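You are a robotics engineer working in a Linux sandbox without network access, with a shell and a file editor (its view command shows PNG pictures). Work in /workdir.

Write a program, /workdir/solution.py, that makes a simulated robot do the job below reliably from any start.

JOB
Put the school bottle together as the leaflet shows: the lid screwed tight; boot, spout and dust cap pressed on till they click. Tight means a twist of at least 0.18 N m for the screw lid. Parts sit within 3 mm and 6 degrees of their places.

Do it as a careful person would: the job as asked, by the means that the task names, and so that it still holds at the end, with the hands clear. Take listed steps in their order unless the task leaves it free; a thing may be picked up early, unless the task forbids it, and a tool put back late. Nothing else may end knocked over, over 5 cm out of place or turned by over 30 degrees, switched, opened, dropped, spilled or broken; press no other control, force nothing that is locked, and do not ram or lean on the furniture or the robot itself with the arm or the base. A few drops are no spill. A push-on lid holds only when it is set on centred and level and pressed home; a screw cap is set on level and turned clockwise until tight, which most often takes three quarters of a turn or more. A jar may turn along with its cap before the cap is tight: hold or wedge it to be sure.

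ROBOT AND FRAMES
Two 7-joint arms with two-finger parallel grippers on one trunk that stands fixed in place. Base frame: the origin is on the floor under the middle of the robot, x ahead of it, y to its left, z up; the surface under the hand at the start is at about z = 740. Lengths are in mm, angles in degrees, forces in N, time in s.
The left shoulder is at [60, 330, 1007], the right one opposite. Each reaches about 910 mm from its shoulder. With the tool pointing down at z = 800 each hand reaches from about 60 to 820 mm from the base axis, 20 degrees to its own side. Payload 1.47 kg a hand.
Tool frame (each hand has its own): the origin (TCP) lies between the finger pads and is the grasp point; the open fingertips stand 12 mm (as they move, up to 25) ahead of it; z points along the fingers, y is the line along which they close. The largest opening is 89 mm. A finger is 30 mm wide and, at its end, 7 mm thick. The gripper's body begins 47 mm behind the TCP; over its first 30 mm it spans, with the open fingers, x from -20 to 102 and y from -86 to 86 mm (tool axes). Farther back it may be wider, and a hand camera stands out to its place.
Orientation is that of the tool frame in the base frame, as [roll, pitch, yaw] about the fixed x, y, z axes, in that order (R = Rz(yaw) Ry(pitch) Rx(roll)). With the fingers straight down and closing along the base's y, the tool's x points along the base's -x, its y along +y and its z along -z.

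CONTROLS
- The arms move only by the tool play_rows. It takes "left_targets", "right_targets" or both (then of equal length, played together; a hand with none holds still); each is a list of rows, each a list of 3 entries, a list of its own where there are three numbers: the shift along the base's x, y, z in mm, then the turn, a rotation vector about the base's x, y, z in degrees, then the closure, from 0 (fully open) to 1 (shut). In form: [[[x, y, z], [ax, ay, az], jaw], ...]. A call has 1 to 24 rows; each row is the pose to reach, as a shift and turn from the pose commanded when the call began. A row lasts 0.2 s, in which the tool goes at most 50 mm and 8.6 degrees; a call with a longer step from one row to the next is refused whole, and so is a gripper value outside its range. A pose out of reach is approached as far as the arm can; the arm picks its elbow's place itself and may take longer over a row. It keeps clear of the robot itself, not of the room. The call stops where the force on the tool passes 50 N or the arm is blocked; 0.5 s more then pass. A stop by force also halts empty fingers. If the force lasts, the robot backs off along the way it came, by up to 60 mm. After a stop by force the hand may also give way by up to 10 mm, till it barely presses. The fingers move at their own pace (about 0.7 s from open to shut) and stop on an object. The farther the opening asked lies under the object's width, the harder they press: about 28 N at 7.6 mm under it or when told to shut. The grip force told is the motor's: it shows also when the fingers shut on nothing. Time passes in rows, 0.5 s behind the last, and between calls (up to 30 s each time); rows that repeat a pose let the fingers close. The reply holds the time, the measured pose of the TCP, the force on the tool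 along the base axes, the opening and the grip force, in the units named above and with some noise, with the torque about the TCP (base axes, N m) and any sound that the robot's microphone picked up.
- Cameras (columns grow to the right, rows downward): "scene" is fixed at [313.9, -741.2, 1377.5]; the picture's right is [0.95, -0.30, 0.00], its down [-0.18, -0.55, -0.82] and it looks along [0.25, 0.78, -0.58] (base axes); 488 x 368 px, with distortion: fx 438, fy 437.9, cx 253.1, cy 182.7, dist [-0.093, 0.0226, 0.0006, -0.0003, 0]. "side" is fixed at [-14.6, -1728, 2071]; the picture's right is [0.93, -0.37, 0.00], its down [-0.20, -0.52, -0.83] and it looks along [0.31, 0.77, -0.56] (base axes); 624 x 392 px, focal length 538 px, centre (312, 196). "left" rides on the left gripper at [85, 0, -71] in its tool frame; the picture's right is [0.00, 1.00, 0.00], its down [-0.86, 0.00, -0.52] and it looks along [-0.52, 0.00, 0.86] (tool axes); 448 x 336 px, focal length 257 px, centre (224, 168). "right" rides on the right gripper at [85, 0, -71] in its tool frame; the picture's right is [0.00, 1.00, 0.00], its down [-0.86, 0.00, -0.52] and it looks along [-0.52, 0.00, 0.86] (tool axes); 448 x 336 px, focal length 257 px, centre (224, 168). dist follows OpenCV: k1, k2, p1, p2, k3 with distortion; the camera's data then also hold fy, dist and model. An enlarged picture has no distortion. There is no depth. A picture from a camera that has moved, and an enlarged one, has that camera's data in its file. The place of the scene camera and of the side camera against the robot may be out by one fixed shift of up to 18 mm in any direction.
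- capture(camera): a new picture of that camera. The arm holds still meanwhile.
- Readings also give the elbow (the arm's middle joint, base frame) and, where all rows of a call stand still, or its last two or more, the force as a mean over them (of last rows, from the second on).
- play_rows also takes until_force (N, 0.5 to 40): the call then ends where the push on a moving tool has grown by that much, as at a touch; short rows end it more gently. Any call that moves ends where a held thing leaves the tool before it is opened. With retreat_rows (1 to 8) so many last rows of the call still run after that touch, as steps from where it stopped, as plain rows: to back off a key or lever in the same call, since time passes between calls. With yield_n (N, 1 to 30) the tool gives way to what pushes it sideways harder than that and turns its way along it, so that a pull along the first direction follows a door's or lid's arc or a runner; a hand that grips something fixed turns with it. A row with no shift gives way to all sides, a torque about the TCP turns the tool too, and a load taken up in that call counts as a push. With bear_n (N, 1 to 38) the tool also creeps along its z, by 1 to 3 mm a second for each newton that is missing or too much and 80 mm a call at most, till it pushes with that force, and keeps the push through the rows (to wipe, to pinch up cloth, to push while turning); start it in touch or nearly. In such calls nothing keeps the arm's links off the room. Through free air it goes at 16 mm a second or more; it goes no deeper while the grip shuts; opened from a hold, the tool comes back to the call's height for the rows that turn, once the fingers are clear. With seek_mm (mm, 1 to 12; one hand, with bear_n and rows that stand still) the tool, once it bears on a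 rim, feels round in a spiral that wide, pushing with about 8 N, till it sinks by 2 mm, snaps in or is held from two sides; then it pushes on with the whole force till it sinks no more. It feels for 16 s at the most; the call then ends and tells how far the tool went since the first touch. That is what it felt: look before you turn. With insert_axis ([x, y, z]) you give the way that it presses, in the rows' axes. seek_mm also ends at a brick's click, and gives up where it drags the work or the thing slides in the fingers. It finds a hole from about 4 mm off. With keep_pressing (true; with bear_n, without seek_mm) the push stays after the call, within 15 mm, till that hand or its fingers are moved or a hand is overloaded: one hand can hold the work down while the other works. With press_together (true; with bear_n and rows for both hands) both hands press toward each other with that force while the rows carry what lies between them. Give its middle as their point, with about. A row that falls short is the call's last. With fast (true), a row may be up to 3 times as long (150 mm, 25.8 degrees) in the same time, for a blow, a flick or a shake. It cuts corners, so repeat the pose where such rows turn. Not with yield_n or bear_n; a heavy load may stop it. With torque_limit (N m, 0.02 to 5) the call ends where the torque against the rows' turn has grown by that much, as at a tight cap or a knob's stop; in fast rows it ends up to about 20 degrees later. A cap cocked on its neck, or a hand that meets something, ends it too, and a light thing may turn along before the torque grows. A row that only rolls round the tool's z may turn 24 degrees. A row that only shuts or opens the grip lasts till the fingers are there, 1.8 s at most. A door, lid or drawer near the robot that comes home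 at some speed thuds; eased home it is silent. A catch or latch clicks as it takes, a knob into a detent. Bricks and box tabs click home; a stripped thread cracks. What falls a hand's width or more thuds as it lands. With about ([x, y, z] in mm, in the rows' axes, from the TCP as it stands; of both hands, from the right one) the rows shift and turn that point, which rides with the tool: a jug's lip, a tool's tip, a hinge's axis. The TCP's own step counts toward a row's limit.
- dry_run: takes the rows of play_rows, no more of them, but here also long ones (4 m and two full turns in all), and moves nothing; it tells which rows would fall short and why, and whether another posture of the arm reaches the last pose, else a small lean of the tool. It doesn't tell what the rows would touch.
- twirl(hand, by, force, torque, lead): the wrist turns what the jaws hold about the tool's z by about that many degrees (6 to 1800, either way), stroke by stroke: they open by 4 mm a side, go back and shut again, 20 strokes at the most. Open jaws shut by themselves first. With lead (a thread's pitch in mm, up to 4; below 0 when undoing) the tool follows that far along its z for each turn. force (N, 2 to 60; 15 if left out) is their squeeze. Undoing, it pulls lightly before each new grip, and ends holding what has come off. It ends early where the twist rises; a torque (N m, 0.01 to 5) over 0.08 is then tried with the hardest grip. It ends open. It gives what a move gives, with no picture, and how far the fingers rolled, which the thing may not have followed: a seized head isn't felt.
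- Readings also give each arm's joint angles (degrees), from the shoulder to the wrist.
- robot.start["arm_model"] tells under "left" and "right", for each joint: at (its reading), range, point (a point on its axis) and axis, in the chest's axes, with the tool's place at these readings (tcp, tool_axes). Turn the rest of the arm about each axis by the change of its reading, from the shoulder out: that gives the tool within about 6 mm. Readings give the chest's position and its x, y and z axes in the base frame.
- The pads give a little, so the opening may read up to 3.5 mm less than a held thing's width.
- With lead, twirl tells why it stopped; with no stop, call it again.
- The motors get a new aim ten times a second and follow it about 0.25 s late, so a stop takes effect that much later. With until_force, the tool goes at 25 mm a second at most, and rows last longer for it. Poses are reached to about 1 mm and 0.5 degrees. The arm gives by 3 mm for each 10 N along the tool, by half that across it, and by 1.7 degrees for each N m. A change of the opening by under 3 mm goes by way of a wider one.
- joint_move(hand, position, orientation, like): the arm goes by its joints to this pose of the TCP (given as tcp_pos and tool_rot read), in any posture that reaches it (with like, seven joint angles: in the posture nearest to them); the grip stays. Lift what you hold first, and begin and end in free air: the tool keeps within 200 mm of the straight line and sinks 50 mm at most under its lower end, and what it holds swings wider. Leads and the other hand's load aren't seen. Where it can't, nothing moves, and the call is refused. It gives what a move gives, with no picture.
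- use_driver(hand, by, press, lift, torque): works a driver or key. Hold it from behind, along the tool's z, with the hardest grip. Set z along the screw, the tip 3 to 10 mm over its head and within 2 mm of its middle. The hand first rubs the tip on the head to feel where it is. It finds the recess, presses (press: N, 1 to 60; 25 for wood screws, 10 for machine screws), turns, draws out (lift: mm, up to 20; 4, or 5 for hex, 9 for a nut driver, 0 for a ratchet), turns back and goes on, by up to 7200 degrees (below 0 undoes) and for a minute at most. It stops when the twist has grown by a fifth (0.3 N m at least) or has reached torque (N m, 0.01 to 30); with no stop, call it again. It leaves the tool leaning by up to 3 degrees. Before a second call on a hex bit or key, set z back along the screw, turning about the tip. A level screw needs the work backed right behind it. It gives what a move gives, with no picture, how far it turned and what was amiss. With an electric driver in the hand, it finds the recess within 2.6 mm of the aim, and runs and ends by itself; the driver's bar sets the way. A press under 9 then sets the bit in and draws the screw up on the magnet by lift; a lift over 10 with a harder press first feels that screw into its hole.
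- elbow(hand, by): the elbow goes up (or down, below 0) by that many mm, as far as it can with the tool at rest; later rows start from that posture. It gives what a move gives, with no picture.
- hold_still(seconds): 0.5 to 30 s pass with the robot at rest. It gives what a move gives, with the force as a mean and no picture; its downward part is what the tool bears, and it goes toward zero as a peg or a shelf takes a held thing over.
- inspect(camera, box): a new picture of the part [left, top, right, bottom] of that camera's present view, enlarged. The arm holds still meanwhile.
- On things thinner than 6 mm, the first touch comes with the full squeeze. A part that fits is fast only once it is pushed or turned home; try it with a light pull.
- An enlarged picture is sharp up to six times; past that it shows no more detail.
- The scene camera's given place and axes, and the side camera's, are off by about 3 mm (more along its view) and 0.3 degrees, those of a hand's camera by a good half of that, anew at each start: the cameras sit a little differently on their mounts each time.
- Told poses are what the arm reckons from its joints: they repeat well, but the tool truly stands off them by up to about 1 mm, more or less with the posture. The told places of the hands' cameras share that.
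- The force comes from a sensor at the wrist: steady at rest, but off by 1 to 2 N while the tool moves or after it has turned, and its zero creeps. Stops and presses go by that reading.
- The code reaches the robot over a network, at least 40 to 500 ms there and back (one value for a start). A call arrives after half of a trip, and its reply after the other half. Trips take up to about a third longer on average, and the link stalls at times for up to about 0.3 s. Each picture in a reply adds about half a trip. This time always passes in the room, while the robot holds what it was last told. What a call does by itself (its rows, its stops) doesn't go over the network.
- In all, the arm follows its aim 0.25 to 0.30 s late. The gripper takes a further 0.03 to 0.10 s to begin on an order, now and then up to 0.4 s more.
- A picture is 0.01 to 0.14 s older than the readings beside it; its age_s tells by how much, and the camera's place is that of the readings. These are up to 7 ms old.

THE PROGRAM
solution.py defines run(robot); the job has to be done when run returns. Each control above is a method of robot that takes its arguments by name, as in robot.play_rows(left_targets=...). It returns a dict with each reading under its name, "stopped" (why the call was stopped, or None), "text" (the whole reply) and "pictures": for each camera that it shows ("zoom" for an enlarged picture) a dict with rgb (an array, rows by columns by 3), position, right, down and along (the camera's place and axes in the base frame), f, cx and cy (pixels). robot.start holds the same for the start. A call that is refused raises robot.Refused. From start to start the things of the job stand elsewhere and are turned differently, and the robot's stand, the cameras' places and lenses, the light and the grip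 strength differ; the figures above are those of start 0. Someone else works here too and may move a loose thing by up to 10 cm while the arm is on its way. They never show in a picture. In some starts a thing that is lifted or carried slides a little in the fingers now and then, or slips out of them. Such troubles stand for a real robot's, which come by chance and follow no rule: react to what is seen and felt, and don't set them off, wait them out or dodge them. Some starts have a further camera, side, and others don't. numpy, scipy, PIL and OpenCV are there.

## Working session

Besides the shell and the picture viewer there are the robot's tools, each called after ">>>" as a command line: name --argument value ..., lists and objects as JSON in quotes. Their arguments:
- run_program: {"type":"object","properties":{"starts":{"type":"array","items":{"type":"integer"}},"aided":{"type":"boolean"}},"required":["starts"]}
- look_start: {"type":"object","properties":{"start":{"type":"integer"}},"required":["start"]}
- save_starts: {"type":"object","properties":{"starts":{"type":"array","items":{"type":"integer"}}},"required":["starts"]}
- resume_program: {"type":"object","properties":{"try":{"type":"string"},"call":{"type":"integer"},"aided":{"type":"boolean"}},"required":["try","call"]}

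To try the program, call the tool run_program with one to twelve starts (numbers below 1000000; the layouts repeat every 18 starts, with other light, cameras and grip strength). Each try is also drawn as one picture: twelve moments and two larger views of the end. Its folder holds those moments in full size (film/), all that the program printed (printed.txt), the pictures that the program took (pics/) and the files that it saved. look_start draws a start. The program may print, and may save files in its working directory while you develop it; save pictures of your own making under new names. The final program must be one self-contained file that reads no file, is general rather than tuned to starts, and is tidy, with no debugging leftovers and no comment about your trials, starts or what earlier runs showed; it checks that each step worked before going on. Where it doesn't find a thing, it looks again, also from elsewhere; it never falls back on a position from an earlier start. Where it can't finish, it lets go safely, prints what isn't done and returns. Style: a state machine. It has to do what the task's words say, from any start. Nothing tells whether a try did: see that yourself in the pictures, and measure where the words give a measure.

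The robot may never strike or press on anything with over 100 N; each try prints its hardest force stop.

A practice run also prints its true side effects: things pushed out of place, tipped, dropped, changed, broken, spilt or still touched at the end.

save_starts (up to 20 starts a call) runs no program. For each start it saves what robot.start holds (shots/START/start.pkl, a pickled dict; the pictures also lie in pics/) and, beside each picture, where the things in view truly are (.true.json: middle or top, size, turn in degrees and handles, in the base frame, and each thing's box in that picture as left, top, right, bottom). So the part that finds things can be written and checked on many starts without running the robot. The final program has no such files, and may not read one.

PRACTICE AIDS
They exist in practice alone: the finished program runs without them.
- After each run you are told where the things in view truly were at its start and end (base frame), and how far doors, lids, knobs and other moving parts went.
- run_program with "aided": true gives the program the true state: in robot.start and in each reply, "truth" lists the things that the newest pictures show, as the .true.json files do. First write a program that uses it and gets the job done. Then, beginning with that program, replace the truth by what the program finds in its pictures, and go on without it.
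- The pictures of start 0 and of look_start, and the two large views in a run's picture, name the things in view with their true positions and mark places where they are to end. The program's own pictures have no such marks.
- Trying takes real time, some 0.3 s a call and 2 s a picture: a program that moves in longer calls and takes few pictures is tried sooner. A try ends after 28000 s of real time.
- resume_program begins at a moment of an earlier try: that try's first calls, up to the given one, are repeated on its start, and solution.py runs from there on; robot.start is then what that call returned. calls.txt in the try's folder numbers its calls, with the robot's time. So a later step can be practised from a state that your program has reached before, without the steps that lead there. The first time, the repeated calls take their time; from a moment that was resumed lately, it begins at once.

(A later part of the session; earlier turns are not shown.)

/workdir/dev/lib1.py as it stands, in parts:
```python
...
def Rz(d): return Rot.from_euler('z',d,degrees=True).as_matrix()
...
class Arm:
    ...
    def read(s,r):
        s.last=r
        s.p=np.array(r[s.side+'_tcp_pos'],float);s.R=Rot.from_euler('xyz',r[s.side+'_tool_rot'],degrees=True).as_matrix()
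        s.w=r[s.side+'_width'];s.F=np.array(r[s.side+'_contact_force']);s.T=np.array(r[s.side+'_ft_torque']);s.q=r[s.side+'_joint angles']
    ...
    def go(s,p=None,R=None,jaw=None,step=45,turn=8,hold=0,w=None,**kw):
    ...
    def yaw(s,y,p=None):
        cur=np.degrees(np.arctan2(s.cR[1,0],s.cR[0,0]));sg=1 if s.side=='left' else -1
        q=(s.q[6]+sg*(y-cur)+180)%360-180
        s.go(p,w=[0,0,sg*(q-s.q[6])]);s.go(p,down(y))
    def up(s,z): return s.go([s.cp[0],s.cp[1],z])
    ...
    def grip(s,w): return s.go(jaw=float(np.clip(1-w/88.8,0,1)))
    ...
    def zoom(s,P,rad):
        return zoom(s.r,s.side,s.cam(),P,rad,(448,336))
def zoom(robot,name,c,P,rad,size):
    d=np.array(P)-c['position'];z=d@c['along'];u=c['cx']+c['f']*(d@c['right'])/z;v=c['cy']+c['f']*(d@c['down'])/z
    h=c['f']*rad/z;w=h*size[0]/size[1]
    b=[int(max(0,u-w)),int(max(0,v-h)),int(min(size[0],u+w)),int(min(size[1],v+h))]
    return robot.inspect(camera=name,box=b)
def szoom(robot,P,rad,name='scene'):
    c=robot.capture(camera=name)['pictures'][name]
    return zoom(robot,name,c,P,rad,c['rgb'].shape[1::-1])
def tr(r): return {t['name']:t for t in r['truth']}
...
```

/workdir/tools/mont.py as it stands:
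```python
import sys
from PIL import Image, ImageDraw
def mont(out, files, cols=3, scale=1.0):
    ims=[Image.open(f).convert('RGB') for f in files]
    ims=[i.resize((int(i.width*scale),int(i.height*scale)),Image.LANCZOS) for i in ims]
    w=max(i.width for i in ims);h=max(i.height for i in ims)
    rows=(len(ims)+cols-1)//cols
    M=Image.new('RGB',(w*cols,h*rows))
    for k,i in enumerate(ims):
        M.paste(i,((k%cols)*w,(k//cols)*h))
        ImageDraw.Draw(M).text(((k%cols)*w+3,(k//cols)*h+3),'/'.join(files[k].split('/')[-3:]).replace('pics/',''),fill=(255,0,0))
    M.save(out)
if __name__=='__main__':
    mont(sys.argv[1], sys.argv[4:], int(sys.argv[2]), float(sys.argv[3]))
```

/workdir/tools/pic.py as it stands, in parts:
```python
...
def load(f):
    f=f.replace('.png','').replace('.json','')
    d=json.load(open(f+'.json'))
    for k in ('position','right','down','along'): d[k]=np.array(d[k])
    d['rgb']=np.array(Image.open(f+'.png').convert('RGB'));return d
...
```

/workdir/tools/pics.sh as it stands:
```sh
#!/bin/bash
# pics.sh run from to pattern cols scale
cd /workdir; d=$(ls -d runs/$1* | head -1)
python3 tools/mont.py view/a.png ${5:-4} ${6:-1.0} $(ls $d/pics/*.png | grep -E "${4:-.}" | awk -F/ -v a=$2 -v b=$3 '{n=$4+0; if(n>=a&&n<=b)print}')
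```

View /workdir/view/a.png

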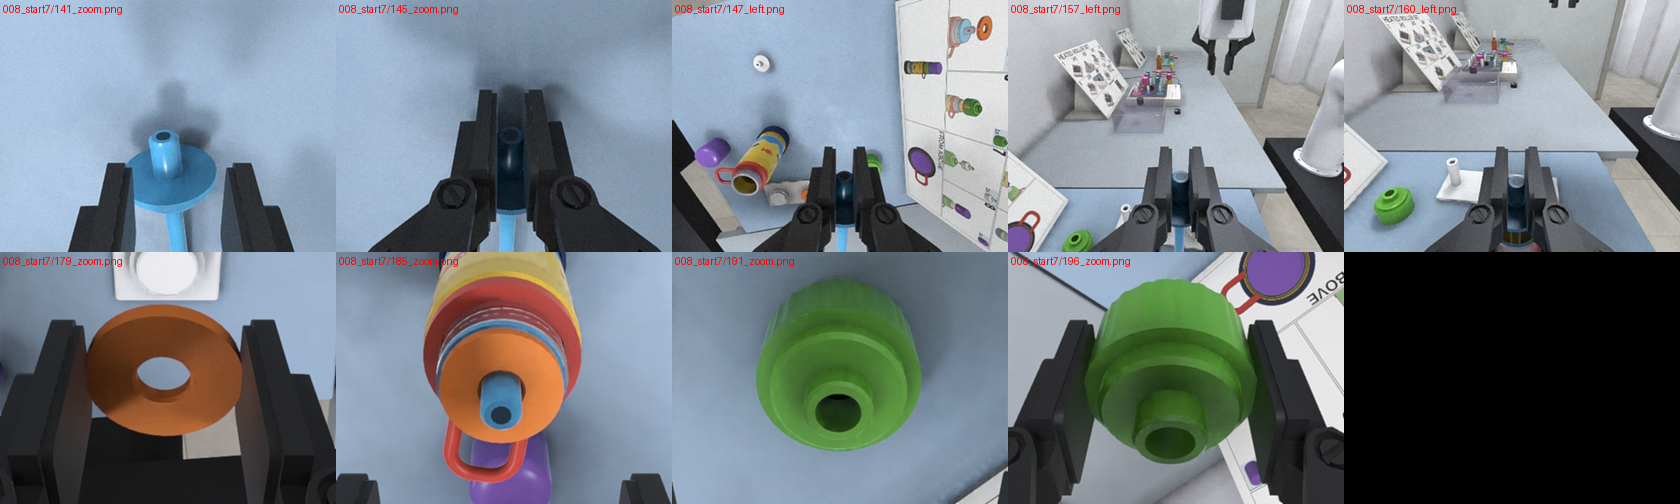

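```bash
cd /workdir; sed -i 's#^cd /workdir; #cd /workdir; rm -f view/a.png; #' tools/pics.sh; mkdir -p src; cat > src/00_head.py <<'E'
"""Puts the school bottle together: boot, carry ring, straw, sealing ring, lid, spout, dust cap.

Lengths are in mm, angles in degrees, forces in N and torques in N m, all in the base frame
unless a name says otherwise. Every part is a solid of revolution with a colour of its own;
its pose is the middle of its lower end and the direction of its axis.
"""
from dataclasses import dataclass, replace
from functools import cached_property

import cv2
import numpy as np
from scipy import ndimage
from scipy.spatial.transform import Rotation

TABLE_Z = 740.0
UP = np.array([0.0, 0.0, 1.0])


# ---------------------------------------------------------------- geometry

def unit(v):
    v = np.asarray(v, float)
    return v / np.maximum(np.linalg.norm(v, axis=-1, keepdims=True), 1e-9)


def length(v):
    return np.linalg.norm(v, axis=-1)


def turned(rotvec):
    return Rotation.from_rotvec(np.array(rotvec, float), degrees=True).as_matrix()


def rotvec_of(matrix):
    return Rotation.from_matrix(matrix).as_rotvec(degrees=True)


def angle_between(a, b):
    return np.degrees(np.arccos(np.clip(np.sum(unit(a) * unit(b), axis=-1), -1, 1)))


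def swing(a, b):
    """The shortest rotation vector that takes direction a to direction b."""
    return unit(np.cross(a, b)) * angle_between(a, b)


def bearing(angle):
    """The level unit vector(s) at that angle from the base's x."""
    angle = np.radians(angle)
    return np.stack([np.cos(angle), np.sin(angle), np.zeros_like(angle)], axis=-1)


def heading(v):
    return np.degrees(np.arctan2(v[..., 1], v[..., 0]))


def wrap(angle):
    return (angle + 180) % 360 - 180


def at_height(point, z):
    return np.array([point[0], point[1], z], float)


def across(axis):
    """Two unit vectors at right angles to the axis and to each other."""
    first = unit(np.cross(axis, np.eye(3)[np.argmin(np.abs(axis))]))
    return first, np.cross(axis, first)


@dataclass(frozen=True)
class Pose:
    foot: np.ndarray
    axis: np.ndarray
    loop: np.ndarray = None  # the carry ring's loop points this way

    def point(self, height):
        return self.foot + np.multiply.outer(height, self.axis)

    def moved(self, rotation, shift):
        loop = None if self.loop is None else rotation @ self.loop
        return Pose(rotation @ self.foot + shift, rotation @ self.axis, loop)

    @property
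    def tilt(self):
        return angle_between(self.axis, UP)


E
cat > src/10_parts.py <<'E'
# ---------------------------------------------------------------- the parts

@dataclass(frozen=True)
class Colour:
    """A ray in the plane of log(red / green), log(blue / green), from the table's own tint."""
    hue: float
    spread: float
    strength: float


NAVY = Colour(100, 26, 0.40)
PURPLE = Colour(50, 22, 0.40)
RED = Colour(-15, 20, 0.72)
ORANGE = Colour(-51, 15, 0.85)
YELLOW = Colour(-77, 15, 0.70)
GREEN = Colour(-111, 20, 0.65)
SKY = Colour(162, 28, 0.36)
WHITE = Colour(-45, 60, 0.13)


@dataclass(frozen=True)
class Shape:
    """Convex pieces on one axis, each a list of (radius, height) circles."""
    name: str
    colour: Colour
    pieces: tuple
    bare: tuple = ()  # pieces of another colour
    bore: float = 0.0  # radius of a hole that one sees through

    @cached_property
    def height(self):
        return max(z for piece in self.pieces + self.bare for _, z in piece)

    @cached_property
    def radius(self):
        return max(r for piece in self.pieces for r, _ in piece)


def drum(radius, low, high):
    return (radius, low), (radius, high)


BOOT = Shape("boot", NAVY, (drum(32, 0, 26),))
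BOTTLE = Shape("bottle", YELLOW, (((26, 0), (28, 2), (28, 122)),), bare=(drum(20, 122, 146),))
RING = Shape("carry ring", RED, (drum(27, 0, 8),), bore=21.5)
STRAW = Shape("straw", SKY, (drum(3.9, 0, 121), ((13, 121), (16, 125), (16, 129)),
                             drum(20.5, 129, 132.5), ((5.8, 132.5), (5.8, 149), (4.8, 151))))
SEAL = Shape("sealing ring", ORANGE, (drum(19, 0, 4.5),), bore=7.0)
LID = Shape("lid", GREEN, (drum(25.8, 0, 25.5), drum(21, 25.5, 31), ((10, 31), (10, 40), (9, 41))))
SPOUT = Shape("spout", WHITE, (drum(14, 0, 13), ((14, 13), (5.5, 18)), ((5.5, 18), (5, 30), (4, 31))))
CAP = Shape("dust cap", PURPLE, (((25, 0), (25, 43), (23.5, 46.5), (20, 48)),))


E
cat > src/20_vision.py <<'E'
# ---------------------------------------------------------------- pictures

class View:
    """One picture with its camera. mount corrects the told camera: a shift and a turn in its own axes."""

    def __init__(self, picture, tint=None, mount=np.zeros(6)):
        self.rgb = np.asarray(picture["rgb"], np.float32)
        self.size = np.array(self.rgb.shape[1::-1])
        self.focal = np.array([picture["f"], picture.get("fy", picture["f"])])
        self.centre = np.array([picture["cx"], picture["cy"]]) - 0.5
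        self.barrel = picture.get("dist", (0.0, 0.0))[:2]
        self.told_position = np.asarray(picture["position"], float)
        self.told_axes = np.column_stack([picture[k] for k in ("right", "down", "along")])
        self.hidden = np.zeros(self.rgb.shape[:2], np.uint8)
        self.maps = {}
        self.remount(mount)
        self.tint = self.table_tint() if tint is None else tint

    def remount(self, mount):
        self.position = self.told_position + self.told_axes @ mount[:3]
        self.axes = self.told_axes @ turned(mount[3:])

    def bulge(self, xy):
        r2 = np.minimum(np.sum(xy * xy, axis=-1, keepdims=True), 1.0)
        return 1 + self.barrel[0] * r2 + self.barrel[1] * r2 * r2

    def project(self, points):
        local = (points - self.position) @ self.axes
        xy = local[..., :2] / np.maximum(local[..., 2:], 5.0)
        return self.centre + self.focal * xy * self.bulge(xy)

    def on_level(self, pixels, z):
        """Where the pixels' rays meet the level z."""
        xy = (np.asarray(pixels, float) - self.centre) / self.focal
        xy = xy / self.bulge(xy / self.bulge(xy))
        rays = xy @ self.axes[:, :2].T + self.axes[:, 2]
        return self.position + rays * (z - self.position[2]) / np.minimum(rays[..., 2:], -1e-3)

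    def scale(self, point):
        """Pixels to the mm at a point."""
        return self.focal[0] / max((point - self.position) @ self.axes[:, 2], 5.0)

    def shows(self, pixels, margin=2):
        inside = np.all((pixels >= margin) & (pixels <= self.size - 1 - margin), axis=-1)
        return inside & (sample(self.hidden, pixels, order=0) == 0)

    def hull_mask(self, clouds):
        """The pixels that the convex hulls of some clouds of points cover."""
        mask = np.zeros(self.rgb.shape[:2], np.uint8)
        for cloud in clouds:
            pixels = np.clip(self.project(cloud.reshape(-1, 3)), -2000, 2000)
            cv2.fillConvexPoly(mask, cv2.convexHull(np.round(pixels * 8).astype(np.int32)), 1, shift=3)
        return mask

    @cached_property
    def logs(self):
        """log(red / green), log(blue / green) and log(green) of each pixel."""
        logs = np.log(cv2.GaussianBlur(self.rgb, (0, 0), 0.9) + 8)
        return np.dstack([logs[..., 0] - logs[..., 1], logs[..., 2] - logs[..., 1], logs[..., 1]])

    def table_tint(self):
        """The usual colour of the table ahead of the robot, in this camera."""
        grid = np.mgrid[430:720:6, -200:200:6, TABLE_Z:TABLE_Z + 1].reshape(3, -1).T
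        pixels = self.project(grid)
        columns, rows = np.round(pixels[self.shows(pixels)]).astype(int).T
        return np.median(self.logs[rows, columns] if len(rows) > 50 else self.logs.reshape(-1, 3), axis=0)

    def likeness(self, colour):
        """How much each pixel has that colour, from 0 to 1."""
        if colour not in self.maps:
            red, blue, light = np.moveaxis(self.logs - self.tint.astype(np.float32), -1, 0)
            strength = np.hypot(red, blue)
            off_hue = np.abs(wrap(np.degrees(np.arctan2(blue, red)) - colour.hue))
            like = np.clip(strength / colour.strength, 0, 1) * np.clip(3.5 - 3 * off_hue / colour.spread, 0, 1)
            if colour is WHITE:
                like = self.whiteness(red, blue, light)
            self.maps[colour] = like.astype(np.float32)
        return self.maps[colour]

    @staticmethod
    def whiteness(red, blue, light):
        """White differs little from the pale table, so it is judged against what lies around it."""
        plain = (np.hypot(red - 0.06, blue + 0.06) < 0.26) & (light > -0.7)
        warmth = (red - blue) / 2

        def above_surroundings(channel):
            filled = np.where(plain, channel, np.median(channel[plain]) if plain.any() else 0.0)
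            coarse = ndimage.median_filter(filled[4::8, 4::8], 11, mode="reflect")
            return channel - cv2.resize(coarse, channel.shape[::-1])

        return plain * np.clip(above_surroundings(warmth) / 0.11 + np.maximum(above_surroundings(light), 0) / 0.5, 0, 1)


def sample(image, pixels, order=1):
    return ndimage.map_coordinates(image, [pixels[..., 1], pixels[..., 0]], order=order, mode="nearest")


def circles(piece, pose, count=72):
    """Points on a piece's circles: circle by point by xyz."""
    first, second = across(pose.axis)
    around = np.linspace(0, 2 * np.pi, count, endpoint=False)
    spokes = np.outer(np.cos(around), first) + np.outer(np.sin(around), second)
    return np.array([pose.point(z) + r * spokes for r, z in piece])


def silhouette(view, shape, pose):
    mask = view.hull_mask(circles(piece, pose) for piece in shape.pieces)
    if shape.bore:
        low, high = (view.hull_mask([rim]) for rim in circles(drum(shape.bore, 0, shape.height), pose))
        mask &= 1 - (low & high)
    return mask & (1 - view.hull_mask(circles(piece, pose) for piece in shape.bare))


def outline(view, shape, pose):
    """Points of the part that lie on its visible outline, with the outline's outward normals in the picture."""
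    points, tangents = [], []
    to_camera = view.position - pose.foot
    rise = to_camera @ pose.axis
    aside = to_camera - rise * pose.axis
    bore = (drum(shape.bore, 0, shape.height),) if shape.bore else ()
    for piece in shape.pieces + bore:
        for circle in piece:
            rim = circles([circle], pose, int(np.clip(5 * circle[0], 24, 120)))[0]
            points.append(rim)
            tangents.append(np.cross(pose.axis, rim - pose.foot))
        for (r0, z0), (r1, z1) in zip(piece, piece[1:]):
            facing = (r0 + (r1 - r0) * (rise - z0) / (z1 - z0)) / max(length(aside), 1e-6)
            if abs(facing) < 1:
                share = np.linspace(0, 1, int(np.clip((z1 - z0) / 1.3, 1, 40)) + 2)[1:-1, None]
                for side in (-1, 1):
                    spoke = facing * unit(aside) + side * np.sqrt(1 - facing ** 2) * np.cross(pose.axis, unit(aside))
                    low, high = pose.point(z0) + r0 * spoke, pose.point(z1) + r1 * spoke
                    points.append(low + share * (high - low))
                    tangents.append(np.tile(high - low, (len(share), 1)))
    points, tangents = np.vstack(points), unit(np.vstack(tangents))
    pixels = view.project(points)
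    normals = unit(view.project(points + 0.1 * tangents) - pixels)[:, ::-1] * [1, -1]
    mask = silhouette(view, shape, pose).astype(np.float32)
    fall = sample(mask, pixels - 1.5 * normals) - sample(mask, pixels + 1.5 * normals)
    keep = (np.abs(fall) > 0.6) & view.shows(pixels, 4)
    return points[keep], (normals * np.sign(fall)[:, None])[keep]


def find_edges(view, colour, pixels, normals, reach):
    """How far along each normal the colour ends, and whether it does so clearly."""
    steps = np.arange(-reach - 4, reach + 4.1, 0.5)
    tracks = pixels[:, None] + steps[:, None] * normals[:, None]
    like = sample(view.likeness(colour), tracks)
    fall = ndimage.correlate1d(like, np.r_[np.ones(6), 0, 0, 0, -np.ones(6)] / 6, axis=1, mode="nearest")
    best = np.argmax(fall * (np.abs(steps) <= reach) * (1 - 0.3 * (steps / reach) ** 2), axis=1)
    rows = np.arange(len(pixels))
    clear = (fall[rows, best] > 0.25) & view.shows(tracks[rows, best])
    rgb = np.stack([sample(view.rgb[..., k], tracks) for k in range(3)], axis=-1)
    slope = length(ndimage.gaussian_filter1d(rgb, 1.6, axis=1, order=1))
    peak = np.clip(np.argmax(slope * (np.abs(steps - steps[best, None]) <= 1.5), axis=1), 1, len(steps) - 2)
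    before, top, after = (slope[rows, peak + k] for k in (-1, 0, 1))
    between = np.clip(0.5 * (after - before) / np.maximum(2 * top - before - after, 1e-6), -1, 1)
    return steps[peak] + 0.5 * between, clear


@dataclass
class Fit:
    pose: Pose
    values: np.ndarray
    quality: float  # the share of the visible outline that was found in its place
    count: int  # outline points in view


def fit_outline(views, shape, pose_of, spreads, reaches=(30, 20, 12, 7, 4, 3, 3), prepare=None):
    """Finds the values for which pose_of(values) puts the part's outline on its edges in all views.

    spreads tells how far each value is expected to stray from zero. prepare(values), if given,
    is called before the views are used, so that values may also belong to the cameras.
    """
    spreads = np.asarray(spreads, float)
    values = np.zeros(len(spreads))

    def posed(trial):
        if prepare:
            prepare(trial)
        return pose_of(trial)

    quality, count = 0.0, 0
    for reach in reaches:
        pose, matches, count = posed(values), [], 0
        for view in views:
            points, normals = outline(view, shape, pose)
            count += len(points)
            if len(points):
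                pixels = view.project(points)
                offsets, clear = find_edges(view, shape.colour, pixels, normals, reach)
                edges = pixels + offsets[:, None] * normals
                matches.append((view, points[clear] - pose.foot, normals[clear], edges[clear]))
        if sum(len(match[1]) for match in matches) < 12:
            return Fit(pose, values, 0.0, count)

        def misses(trial):
            new = posed(trial)
            rotation = turned(swing(pose.axis, new.axis))
            return np.concatenate([np.sum((view.project(new.foot + arms @ rotation.T) - edges) * normals, axis=1)
                                   for view, arms, normals, edges in matches])

        miss = misses(values)
        slopes = np.column_stack([(misses(values + step) - miss) / 0.01 for step in 0.01 * np.eye(len(values))])
        change = np.zeros(len(values))
        for width in (1.0, 0.5, 0.3, 0.2, 0.2):
            weights = 0.1 / (1 + ((miss + slopes @ change) / (width * reach + 0.3)) ** 2) ** 2
            normal = slopes.T @ (slopes * weights[:, None]) + np.diag(spreads ** -2.0)
            change = -np.linalg.solve(normal, slopes.T @ (weights * miss) + values / spreads ** 2)
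        values = values + change
        quality = np.sum(np.abs(misses(values)) < 1.6) / count
    return Fit(posed(values), values, quality, count)


def loosened(pose, pivot, frame=np.eye(3)):
    """pose_of for three shifts along a frame's axes and three turns about them, around a height on the part."""
    middle = pose.point(pivot)

    def pose_of(values):
        rotation = turned(frame @ values[3:6])
        return pose.moved(rotation, middle - rotation @ middle + frame @ values[:3])

    return pose_of


E
cat > dev/e7.py <<'E'
def run(robot):
    T=tr(robot.start);L=Arm(robot,'left');R=Arm(robot,'right');out=[]
    L.go([300,400,1050]);R.go([300,-400,1050])
    for A,y in ((L,-90),(R,90)):
        A.yaw(y,[550,-y*1.5,1100]);out.append(('wide',A.side,None,robot.capture(camera=A.side)['pictures'][A.side],A.p,A.R,A.w))
        for n,rad in (('bottle boot',40),('carry ring',40),('sealing ring',26),('screw lid',36),('drinking spout',26),('dust cap',40),('drinking straw',60),('school bottle',70)):
            if n not in T: continue
            c=np.array(T[n]['centre'])
            if n=='carry ring': c=c-14*Rz(T[n]['yaw'])[:,0]
            if (c[1]>0)!=(A is L) or np.hypot(c[0]-60,abs(c[1])-330)>670:continue
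            az=np.degrees(np.arctan2(c[1]-(330 if A is L else -330),c[0]-60))
            free=np.hypot(*(c-T['school bottle']['centre'])[:2])>150
            for k,(dy,z,off) in enumerate(((-135,930,40),(-135,840,10),(-15,840,10),(105,840,10),(105,980,-20))):
                if not free:z=max(z,925)
                p=c-off*Rz(az+dy)[:,0]
                A.yaw(az+dy,[p[0],p[1],z]);r=A.zoom(c,rad)
                out.append((n,A.side,T[n],r['pictures']['zoom'],A.p,A.R,A.w))
        A.up(1050);A.yaw(0,[300,400 if A is L else -400,1050])
    for y in (0,90):
        R.yaw(y,[550,-100,1000]);out.append(('hand','scene',None,szoom(robot,R.p+[0,0,110],170,'side')['pictures']['zoom'],R.p,R.R,R.w));R.grip(58)
    pickle.dump(out,open('views.pkl','wb'))
E
sed -i 's/s.go(p,w=\[0,0,sg\*(q-s.q\[6\])\]);s.go(p,down(y))/s.go(p,w=[0,0,sg*(q-s.q[6])])/' dev/lib1.py
cat dev/lib1.py dev/e7.py > solution.py
```

```text
(no output)
```

>>> run_program --starts '[5,16,31,35]' --aided true

```text
start 5: the program ran to its end; ended at 170 s after 105 calls; force stops 0; side effects: none; picture: runs/011_start5/film.png
truly, at the start (base frame, mm): bottle boot middle [346.0, -198.0, 753.0], turned 107.0 degrees; carry ring middle [452.0, -179.0, 762.0], turned -180.0 degrees; drinking straw middle [339.0, -46.0, 751.0], turned 62.0 degrees; sealing ring middle [541.0, -178.0, 760.0], turned 90.0 degrees; school bottle middle [567.0, 171.0, 813.0], turned 177.0 degrees; screw lid middle [338.0, 63.0, 761.0], turned -39.0 degrees; drinking spout middle [587.0, -41.0, 755.0], turned -49.0 degrees; dust cap middle [413.0, 176.0, 764.0], turned -66.0 degrees; drying stand middle [536.0, -178.0, 770.0], turned -90.0 degrees
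truly, at the end (base frame, mm): bottle boot middle [346.0, -198.0, 753.0], turned 107.0 degrees; carry ring middle [452.0, -179.0, 762.0], turned -180.0 degrees; drinking straw middle [339.0, -46.0, 751.0], turned 62.0 degrees; sealing ring middle [541.0, -178.0, 760.0], turned 90.0 degrees; school bottle middle [567.0, 171.0, 813.0], turned 177.0 degrees; screw lid middle [338.0, 63.0, 761.0], turned -39.0 degrees; drinking spout middle [587.0, -41.0, 755.0], turned -49.0 degrees; dust cap middle [413.0, 176.0, 764.0], turned -66.0 degrees; drying stand middle [536.0, -178.0, 770.0], turned -90.0 degrees; bottle leaflet middle [823.0, -12.0, 873.0], turned -87.0 degrees

start 16: the program ran to its end; ended at 229 s after 105 calls; force stops 0; side effects: none; picture: runs/011_start16/film.png
truly, at the start (base frame, mm): bottle boot middle [446.0, 262.0, 753.0], turned -93.0 degrees; carry ring middle [424.0, -67.0, 762.0], turned 177.0 degrees; drinking straw middle [550.0, 156.0, 753.0], turned 30.0 degrees; sealing ring middle [513.0, -72.0, 760.0], turned 87.0 degrees; school bottle middle [688.0, 251.0, 813.0], turned 60.0 degrees; screw lid middle [420.0, 80.0, 761.0], turned -91.0 degrees; drinking spout middle [547.0, 9.0, 755.0], turned 119.0 degrees; dust cap middle [677.0, 114.0, 764.0], turned 127.0 degrees; drying stand middle [508.0, -72.0, 770.0], turned -93.0 degrees; plait tassel middle [673.0, 472.0, 754.0], turned -90.0 degrees; moon ornament middle [666.0, 550.0, 750.0], turned -90.0 degrees; jewellery tray middle [713.0, 505.0, 745.0], turned -90.0 degrees; large head jewel middle [753.0, 465.0, 750.0], turned -90.0 degrees; bottle leaflet middle [846.0, 58.0, 873.0], turned -90.0 degrees; medium medallion middle [758.0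, 550.0, 750.0], turned -90.0 degrees
truly, at the end (base frame, mm): bottle boot middle [446.0, 262.0, 753.0], turned -93.0 degrees; carry ring middle [424.0, -67.0, 762.0], turned 177.0 degrees; drinking straw middle [550.0, 156.0, 753.0], turned 30.0 degrees; sealing ring middle [513.0, -72.0, 760.0], turned 87.0 degrees; school bottle middle [688.0, 251.0, 813.0], turned 60.0 degrees; screw lid middle [420.0, 80.0, 761.0], turned -91.0 degrees; drinking spout middle [547.0, 9.0, 755.0], turned 119.0 degrees; dust cap middle [677.0, 114.0, 764.0], turned 127.0 degrees; drying stand middle [508.0, -72.0, 770.0], turned -93.0 degrees; bottle leaflet middle [846.0, 58.0, 873.0], turned -90.0 degrees

start 31: the program ran to its end; ended at 167 s after 105 calls; force stops 0; side effects: none; picture: runs/011_start31/film.png
truly, at the start (base frame, mm): bottle boot middle [623.0, -68.0, 753.0], turned 98.0 degrees; carry ring middle [476.0, -222.0, 762.0], turned -166.0 degrees; drinking straw middle [385.0, -111.0, 753.0], turned -51.0 degrees; sealing ring middle [563.0, -200.0, 760.0], turned 104.0 degrees; school bottle middle [582.0, 47.0, 813.0], turned 84.0 degrees; screw lid middle [441.0, 39.0, 761.0], turned -161.0 degrees; drinking spout middle [362.0, 138.0, 755.0], turned 121.0 degrees; dust cap middle [337.0, 28.0, 764.0], turned 110.0 degrees; drying stand middle [558.0, -202.0, 770.0], turned -76.0 degrees; plait tassel middle [673.0, 322.0, 754.0], turned -90.0 degrees
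truly, at the end (base frame, mm): bottle boot middle [623.0, -68.0, 753.0], turned 98.0 degrees; carry ring middle [476.0, -222.0, 762.0], turned -166.0 degrees; drinking straw middle [385.0, -111.0, 753.0], turned -51.0 degrees; sealing ring middle [563.0, -200.0, 760.0], turned 104.0 degrees; school bottle middle [582.0, 47.0, 813.0], turned 84.0 degrees; screw lid middle [441.0, 39.0, 761.0], turned -161.0 degrees; drinking spout middle [362.0, 138.0, 755.0], turned 121.0 degrees; dust cap middle [337.0, 28.0, 764.0], turned 110.0 degrees; drying stand middle [558.0, -202.0, 770.0], turned -76.0 degrees; bottle leaflet middle [847.0, -31.0, 873.0], turned -86.0 degrees

start 35: the program ran to its end; ended at 175 s after 105 calls; force stops 0; side effects: none; picture: runs/011_start35/film.png
truly, at the start (base frame, mm): bottle boot middle [617.0, -61.0, 753.0], turned 3.0 degrees; carry ring middle [489.0, -160.0, 762.0], turned -180.0 degrees; drinking straw middle [485.0, -268.0, 753.0], turned 117.0 degrees; sealing ring middle [578.0, -160.0, 760.0], turned 90.0 degrees; school bottle middle [683.0, 84.0, 813.0], turned -14.0 degrees; screw lid middle [446.0, 32.0, 761.0], turned -40.0 degrees; drinking spout middle [391.0, 173.0, 755.0], turned -26.0 degrees; dust cap middle [539.0, 97.0, 764.0], turned 74.0 degrees; drying stand middle [573.0, -160.0, 770.0], turned -90.0 degrees
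truly, at the end (base frame, mm): bottle boot middle [617.0, -61.0, 753.0], turned 3.0 degrees; carry ring middle [489.0, -160.0, 762.0], turned -180.0 degrees; drinking straw middle [485.0, -268.0, 753.0], turned 117.0 degrees; sealing ring middle [578.0, -160.0, 760.0], turned 90.0 degrees; school bottle middle [683.0, 84.0, 813.0], turned -14.0 degrees; screw lid middle [446.0, 32.0, 761.0], turned -40.0 degrees; drinking spout middle [391.0, 173.0, 755.0], turned -26.0 degrees; dust cap middle [539.0, 97.0, 764.0], turned 74.0 degrees; drying stand middle [573.0, -160.0, 770.0], turned -90.0 degrees; bottle leaflet middle [863.0, 0.0, 873.0], turned -86.0 degrees
```

```bash
cd /workdir; ls runs/*/views.pkl
```

```text
runs/011_start16/views.pkl
runs/011_start31/views.pkl
runs/011_start35/views.pkl
runs/011_start5/views.pkl
```

```bash
cd /workdir; cat > tools/S.py <<'E'
import glob,sys,types
_src=''.join(open(f).read() for f in sorted(glob.glob('/workdir/src/*.py')))
open('/tmp/sol_mod.py','w').write(_src);sys.path.insert(0,'/tmp')
from sol_mod import *
import sol_mod as M
import pickle,time,json
from PIL import Image
np.set_printoptions(precision=2,suppress=True,linewidth=200)
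SH={'bottle boot':BOOT,'carry ring':RING,'sealing ring':SEAL,'screw lid':LID,'drinking spout':SPOUT,'dust cap':CAP,'drinking straw':STRAW,'school bottle':BOTTLE}
def overlay(view,shape,pose,like=False,text=''):
    im=view.rgb.astype(np.uint8).copy()
    if like: im=np.repeat((view.likeness(shape.colour)*255).astype(np.uint8)[...,None],3,2)
    if pose is not None:
        pts,n=outline(view,shape,pose)
        if len(pts):
            px=view.project(pts);off,ok=find_edges(view,shape.colour,px,n,3)
            for p,o,k in zip(px,off,ok): cv2.circle(im,tuple(int(round(x)) for x in p),1,(0,255,0) if k and abs(o)<1.6 else (255,0,0),-1)
    cv2.putText(im,text,(3,14),0,.5,(255,0,0),1)
    return im
def sheet(ims,cols=4,scale=1.,out='/workdir/view/a.png'):
    h=max(i.shape[0] for i in ims);w=max(i.shape[1] for i in ims);rows=-(-len(ims)//cols)
    M_=np.zeros((h*rows,w*cols,3),np.uint8)
    for k,i in enumerate(ims): M_[k//cols*h:k//cols*h+i.shape[0],k%cols*w:k%cols*w+i.shape[1]]=i
    Image.fromarray(M_).resize((int(w*cols*scale),int(h*rows*scale)),Image.LANCZOS).save(out)
E
cat > tools/t1.py <<'E'
from S import *
import glob
ims=[];store=[]
for f in sorted(glob.glob('/workdir/runs/011*/views.pkl')):
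    D=pickle.load(open(f,'rb'));print(f[-22:]);tint={d[1]:View(d[3]).tint for d in D if d[0]=='wide'}
    for side in ('left','right'):
      for n,sh in SH.items():
        ds=[d for d in D if d[0]==n and d[1]==side]
        if not ds or sh is STRAW:continue
        T=ds[0][2];c=np.array(T['centre']);c[2]=T['foot_top_z'][0]
        if sh is RING:c=c-14*bearing(T['yaw'])
        vs=[View(d[3],tint[side]) for d in ds];t=time.time()
        def prep(v):
            for w in vs:w.remount(v[2:])
        fit=fit_outline(vs,sh,lambda v:Pose(c+[v[0],v[1],0],UP),[5,5,2,2,3,.2,.2,.2],prepare=prep)
        print(' ',side[0],n[-6:],fit.values,'q%.2f'%fit.quality,fit.count,'%.1fs'%(time.time()-t))
        store.append((f,side,n,c,fit.values))
        if sh is SPOUT or '35' in f: ims.append(overlay(vs[2],sh,fit.pose,sh is SPOUT))
        if sh is SPOUT and len(ims)<3: ims.append(overlay(vs[2],sh,fit.pose))
pickle.dump(store,open('/tmp/store.pkl','wb'))
sheet(ims,4,.9)
E
cd tools; python3 t1.py
```

```text
/011_start16/views.pkl
  l e boot [-0.4   0.16 -0.24 -2.29 -0.66  0.13  0.15  0.15] q0.94 843 0.4s
  l ew lid [-0.1   0.34 -0.05 -2.07 -1.02  0.12  0.1   0.13] q0.90 836 0.4s
  l  spout [-0.13  1.01 -0.08 -1.99  1.13  0.24  0.11  0.09] q0.93 683 0.4s
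  l st cap [ 0.47  0.17 -0.08 -1.83 -2.33  0.06  0.13  0.04] q0.97 1118 0.4s
  l bottle [-0.23  0.12  0.06 -1.44 -2.87  0.1   0.07  0.09] q0.72 868 0.2s
  r y ring [-0.04 -0.61 -0.19  0.06 -0.73 -0.08 -0.17 -0.  ] q0.78 1338 0.3s
  r g ring [-0.18 -0.63 -0.19 -0.05 -0.67 -0.15 -0.2   0.17] q0.81 760 0.2s
/011_start31/views.pkl
  l ew lid [-0.31 -0.48 -0.63  0.54 -0.93  0.11 -0.04 -0.17] q0.87 836 0.3s
  l  spout [-0.14 -0.23 -0.55  0.96  0.56  0.2  -0.13  0.02] q0.84 682 0.3s
  l st cap [-1.35 -0.16 -1.17  1.53 -2.56  0.22  0.05 -0.09] q0.90 1064 0.3s
  l bottle [-0.41 -1.27 -1.02  1.39 -2.59  0.15 -0.05  0.03] q0.71 876 0.2s
  r e boot [ 0.17  0.05  2.1  -1.14  4.02  0.01 -0.15 -0.01] q0.97 843 0.2s
  r y ring [-0.02 -0.06  1.41 -1.54  2.6  -0.18  0.02 -0.09] q0.78 1337 0.3s
  r g ring [-0.45 -0.39  1.42 -1.14  2.79 -0.01 -0.04 -0.03] q0.69 760 0.2s
/011_start35/views.pkl
  l ew lid [ 0.6   0.36 -0.11  0.27  1.78  0.03  0.08 -0.21] q0.91 838 0.2s
  l  spout [ 0.51  1.   -0.75 -0.44  3.12 -0.05  0.25 -0.15] q0.76 687 0.3s
  l st cap [ 0.85  0.08  0.22  0.26  0.36 -0.08 -0.06  0.  ] q0.96 1114 0.3s
  l bottle [ 0.4   0.54 -0.07  0.93 -0.36  0.03  0.07 -0.03] q0.68 879 0.2s
  r e boot [-0.02 -1.03  0.61 -1.06  1.22  0.05 -0.03 -0.32] q0.99 843 0.2s
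  r y ring [-0.42 -1.02  0.55 -1.3   0.56 -0.05 -0.04 -0.33] q0.77 1338 0.3s
  r g ring [-0.38 -1.12  0.34 -1.53  0.55 -0.13  0.02 -0.36] q0.81 759 0.2s
s/011_start5/views.pkl
  l ew lid [-0.31  0.07 -0.02 -0.04  4.02 -0.05  0.15 -0.03] q0.90 839 0.3s
  l st cap [-0.05  0.01  0.09  0.67  2.12 -0.01  0.06  0.17] q0.89 1062 0.2s
  l bottle [0.29 0.07 0.03 1.02 1.82 0.02 0.09 0.04] q0.64 873 0.2s
  r e boot [-0.17  0.14 -0.31 -1.07  3.4  -0.27  0.18  0.13] q0.66 845 0.2s
  r y ring [ 0.78 -0.31  0.42  0.04  3.19  0.17 -0.1  -0.5 ] q0.66 1344 0.5s
  r g ring [ 0.88 -1.15  0.5  -1.19  3.35 -0.28 -0.15 -0.02] q0.67 760 0.4s
  r  spout [ 0.89 -1.16  0.81 -0.91  6.09 -0.13 -0.2  -0.06] q0.64 682 0.4s
```

View /workdir/view/a.png

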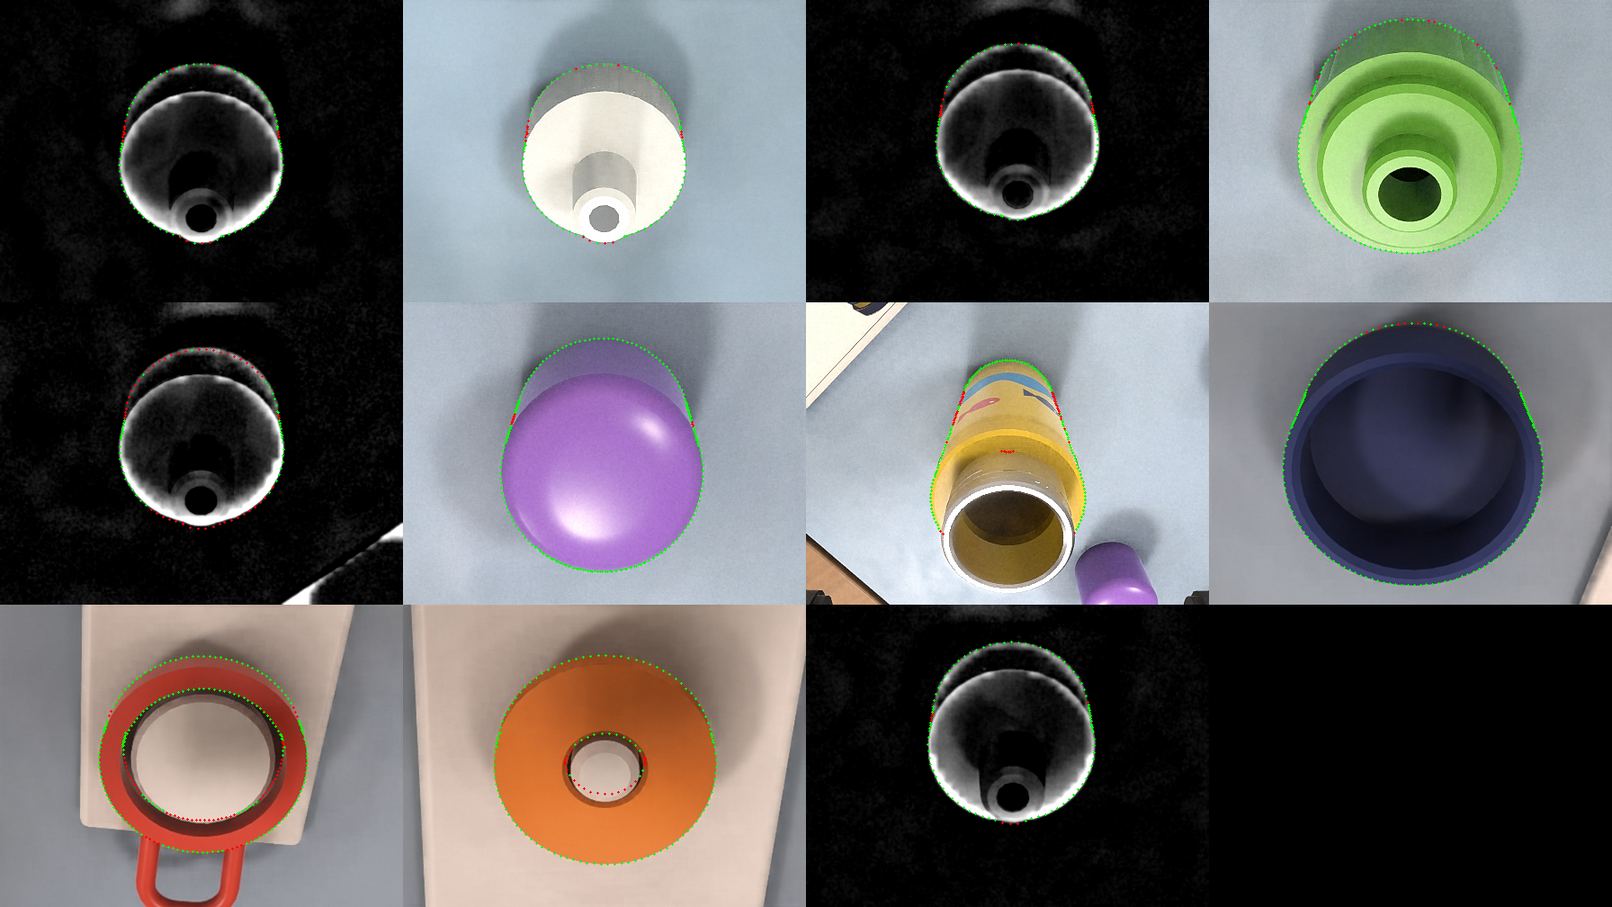

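```bash
cd /workdir; python3 - <<'E'
import re
s=open('src/20_vision.py').read()
a=s.index("    @staticmethod\n    def whiteness");b=s.index("def sample(")
s=s[:a]+'''    def whiteness(self, red, blue, light):
        """White differs little from the pale table, so it is judged against what lies around it."""
        plain = (np.hypot(red - 0.06, blue + 0.06) < 0.26) & (light > -0.8)
        cell = int(np.clip(9 * self.scale(self.on_level(self.size / 2, TABLE_Z)), 3, 40))

        def above_surroundings(channel):
            filled = np.where(plain, channel, np.median(channel[plain]) if plain.any() else 0.0)
            coarse = ndimage.percentile_filter(filled[cell // 2::cell, cell // 2::cell], 40, 11, mode="reflect")
            return channel - cv2.resize(coarse, channel.shape[::-1])

        warmer, brighter = above_surroundings((red - blue) / 2), above_surroundings(light)
        return plain * np.clip(warmer / 0.11 + np.maximum(brighter, 0) / 0.5, 0, 1)


'''+s[b:]
open('src/20_vision.py','w').write(s)
E
cat > tools/t2.py <<'E'
from S import *
import glob,pic
from scipy.optimize import least_squares
from scipy.sparse import lil_matrix
P0={'boot':[32,26,0.],'bottle':[26,2,28,122,27.5,121],'carry ring':[27,8,21.5,0.],'sealing ring':[19,4.5,7,0.],'lid':[25.8,25.5,21,31,10,41,25.8],'spout':[14,13,5,30,4,31],'dust cap':[25,43,23.5,46.5,20,48,25],'straw':[3.9,13,121,16,125,20.5,129,132.5,5.8,149,4.8,151],'mouth':[17,146]}
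def mk(n,p):
    if n=='boot':return replace(BOOT,pieces=(drum(p[0],p[2],p[1]),))
    if n=='bottle':return replace(BOTTLE,pieces=(((p[0],0),(p[2],p[1]),(p[2],p[5]),(p[4],p[3])),))
    if n=='mouth':return Shape('mouth',YELLOW,(((p[0],p[1]),),))
    if n=='carry ring':return replace(RING,pieces=(drum(p[0],p[3],p[1]),),bore=0)
    if n=='sealing ring':return replace(SEAL,pieces=(drum(p[0],p[3],p[1]),),bore=0)
    if n=='lid':return replace(LID,pieces=(((p[6],0),(p[0],p[1])),drum(p[2],25,p[3]),((p[4],31),(p[4],p[5]-1),(p[4]-1,p[5]))))
    if n=='spout':return replace(SPOUT,pieces=(drum(p[0],0,p[1]),((p[0]-.1,p[1]),(5.5,18)),((5.5,18),(p[2],p[3]),(p[4],p[5]))))
    if n=='dust cap':return replace(CAP,pieces=(((p[6],0),(p[0],p[1]),(p[2],p[3]),(p[4],p[5])),))
    if n=='straw':return replace(STRAW,pieces=(drum(p[0],0,121),((p[1],p[2]),(p[3],p[4]),(p[3],129)),drum(p[5],p[6],p[7]),((p[8],132),(p[8],p[9]),(p[10],p[11]))))
names=list(P0);x0=[];sg=[];idx={}
def add(k,v,s):
    if k not in idx: idx[k]=np.arange(len(x0),len(x0)+len(v));x0.extend(v);sg.extend(s)
    return idx[k]
for n in names:add(n,P0[n],[.7]*len(P0[n]))
sg[idx['boot'][0]]=.02;sg[idx['sealing ring'][0]]=.02;sg[idx['carry ring'][0]]=.02;sg[idx['boot'][2]]=.1;sg[idx['mouth'][1]]=.3
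obs=[]
for f in sorted(glob.glob('/workdir/runs/011*/views.pkl')):
    D=pickle.load(open(f,'rb'));tint={d[1]:View(d[3]).tint for d in D if d[0]=='wide'}
    for k,d in enumerate(D):
        if d[0] not in SH:continue
        sh=SH[d[0]];T=d[2];c=np.array(T['centre']);ax=UP
        if sh is STRAW:
            v=View(d[3],tint[d[1]])
            if (f,'h') not in idx:
                sc=[]
                for h in range(0,360,3):
                    a=unit(bearing(h)+[0,0,.13]);m=silhouette(v,sh,Pose(c-75.5*a,a));sc.append((v.likeness(SKY)*m).sum())
                idx[(f,'h')]=3*np.argmax(sc)
            ax=unit(bearing(idx[(f,'h')])+[0,0,.13]);c=c-75.5*ax
        else:c[2]=T['foot_top_z'][0]
        if sh is RING:c=c-14*bearing(T['yaw'])
        for n in [sh.name]+(['mouth'] if sh is BOTTLE else []):
            obs.append((n,View(d[3],tint[d[1]]),Pose(c,ax),add((f,d[1]),[0]*6,[2,2,3,.2,.2,.2]),add((f,sh.name),[0]*6,[2,2,.4]+([3]*3 if sh is STRAW else [.01]*3)),add((f,k),[0]*3,[.15]*3)))
for fn,n,c,side in (('006','boot',[509,-117],'r'),('037','bottle',[470,7],'l'),('033','bottle',[470,7],'l'),('033','mouth',[470,7],'l'),('042','lid',[651,-23],'l'),('047','spout',[733,138],'l'),('052','dust cap',[593,103],'l')):
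    obs.append((n,View(pic.load(f'/workdir/runs/004_start0/pics/{fn}_zoom'),np.array([-.15,.11,5.1])),Pose(np.array(c+[740.]),UP),add(side,[0,2.5*(side=='l'),0,0,0,0],[3,3,3,.2,.2,.2]),add(('4',n.replace('mouth','bottle')),[0]*6,[.6,.6,.4,.01,.01,.01]),add(('4v',fn),[0]*3,[.3]*3)))
x0=np.array(x0,float);sg=np.array(sg);x=x0.copy()
def setup(o,x):
    n,v,p,im,io,iv=o;v.remount(x[im]+np.r_[x[iv],0,0,0]);return mk(n,x[idx[n]]),loosened(p,75 if n=='straw' else 0)(x[io])
def sd(o,x,E):
    sh,p=setup(o,x);out=[]
    for pc in sh.pieces:
        px=o[1].project(circles(pc,p,120).reshape(-1,3));h=px[cv2.convexHull(px.astype(np.float32),returnPoints=False)[:,0]];e=np.roll(h,-1,0)-h;nn=unit(e[:,::-1]*[1,-1])
        out.append((E@nn.T-(h*nn).sum(1)).max(1))
    return np.min(out,0)
for it,reach in enumerate((25,14,8,4,3,3,3)):
    s2=sg.copy()
    if it<3:s2[:idx['mouth'][-1]+1]=.005
    H=np.diag(s2**-2);g=(x-x0)/s2**2;rms={}
    for o in obs:
        sh,p=setup(o,x);pts,nr=outline(o[1],sh,p);px=o[1].project(pts);off,ok=find_edges(o[1],sh.colour,px,nr,reach);E=(px+off[:,None]*nr)[ok]
        if len(E)<10:continue
        r=sd(o,x,E);I=np.concatenate([idx[o[0]],*o[3:]]);J=[]
        for i in I:
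            y=x.copy();y[i]+=.02;J.append((sd(o,y,E)-r)/.02)
        J=np.array(J).T;w=.3/(1+(r/(.4*reach))**2)**2;H[np.ix_(I,I)]+=J.T@(J*w[:,None]);g[I]+=J.T@(w*r);rms.setdefault(o[0],[]).extend(abs(r))
    x-=np.linalg.solve(H,g)
for n in names:print(n,x[idx[n]],'med %.2f'%np.median(rms[n]))
for k in idx:
    if isinstance(k,tuple) and k[1] in('left','right'):print(k[0][-18:-10],k[1],x[idx[k]])
print('view offs',np.std([x[idx[k]] for k in idx if isinstance(k,tuple) and isinstance(k[1],int)],0))
for n in names[:-1]:print(n,np.array([x[idx[k]][2] for k in idx if isinstance(k,tuple) and k[1]==n]))
ims=[]
for f in sorted(glob.glob('/workdir/runs/011*/views.pkl'))[:2]:
    for d in pickle.load(open(f,'rb')):
        if d[0]=='hand':ims.append(d[3]['rgb'])
sheet(ims,4,.8)
E
cd tools; time python3 t2.py
```

```text
boot [32.09 25.04  0.18] med 0.18
bottle [ 26.4    2.1   27.95 121.78  26.74 120.88] med 0.26
carry ring [26.94  7.53 21.5  -0.65] med 0.19
sealing ring [18.99  4.06  7.   -0.43] med 0.13
lid [25.96 24.86 20.48 30.88 10.04 40.99 25.91] med 0.24
spout [14.2  13.05  5.03 30.04  4.04 31.1 ] med 0.16
dust cap [24.89 42.51 24.   44.36 20.17 47.6  25.02] med 0.33
straw [  4.    14.38 121.99  16.81 124.84  20.15 128.99 132.11   5.89 148.65   4.59 150.08] med 0.26
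mouth [ 17.39 145.48] med 0.18
_start16 left [-0.14 -2.21 -1.18  0.1   0.13  0.11]
_start16 right [-0.19 -0.2  -0.33 -0.11 -0.18  0.08]
_start31 left [-1.03  1.12 -1.4   0.2  -0.01  0.04]
_start31 right [ 1.5  -1.76  3.44 -0.12 -0.03  0.03]
_start35 left [-0.27  0.08  1.21 -0.03  0.13 -0.21]
_start35 right [ 0.35 -1.49  1.16 -0.02  0.04 -0.44]
1_start5 left [ 0.04  0.12  3.21 -0.03  0.09  0.11]
1_start5 right [-0.37 -0.91  3.71 -0.08  0.24 -0.73]
view offs [0.15 0.15 0.06]
boot [0.94 0.64 0.52 0.44 0.07]
bottle [-0.48 -0.08 -0.44 -0.29  0.28]
carry ring [ 0.06 -0.31 -0.1  -0.01]
sealing ring [-0.01 -0.06 -0.18 -0.04]
lid [ 0.07  0.3   0.33  0.4  -0.07]
spout [-0.18 -0.21  0.09 -0.38 -0.09]
dust cap [-0.19  0.09  0.15  0.07  0.04]
straw [ 0.09 -0.1  -0.1  -0.02]
real	0m25.962s
user	0m24.713s
sys	0m1.384s
```

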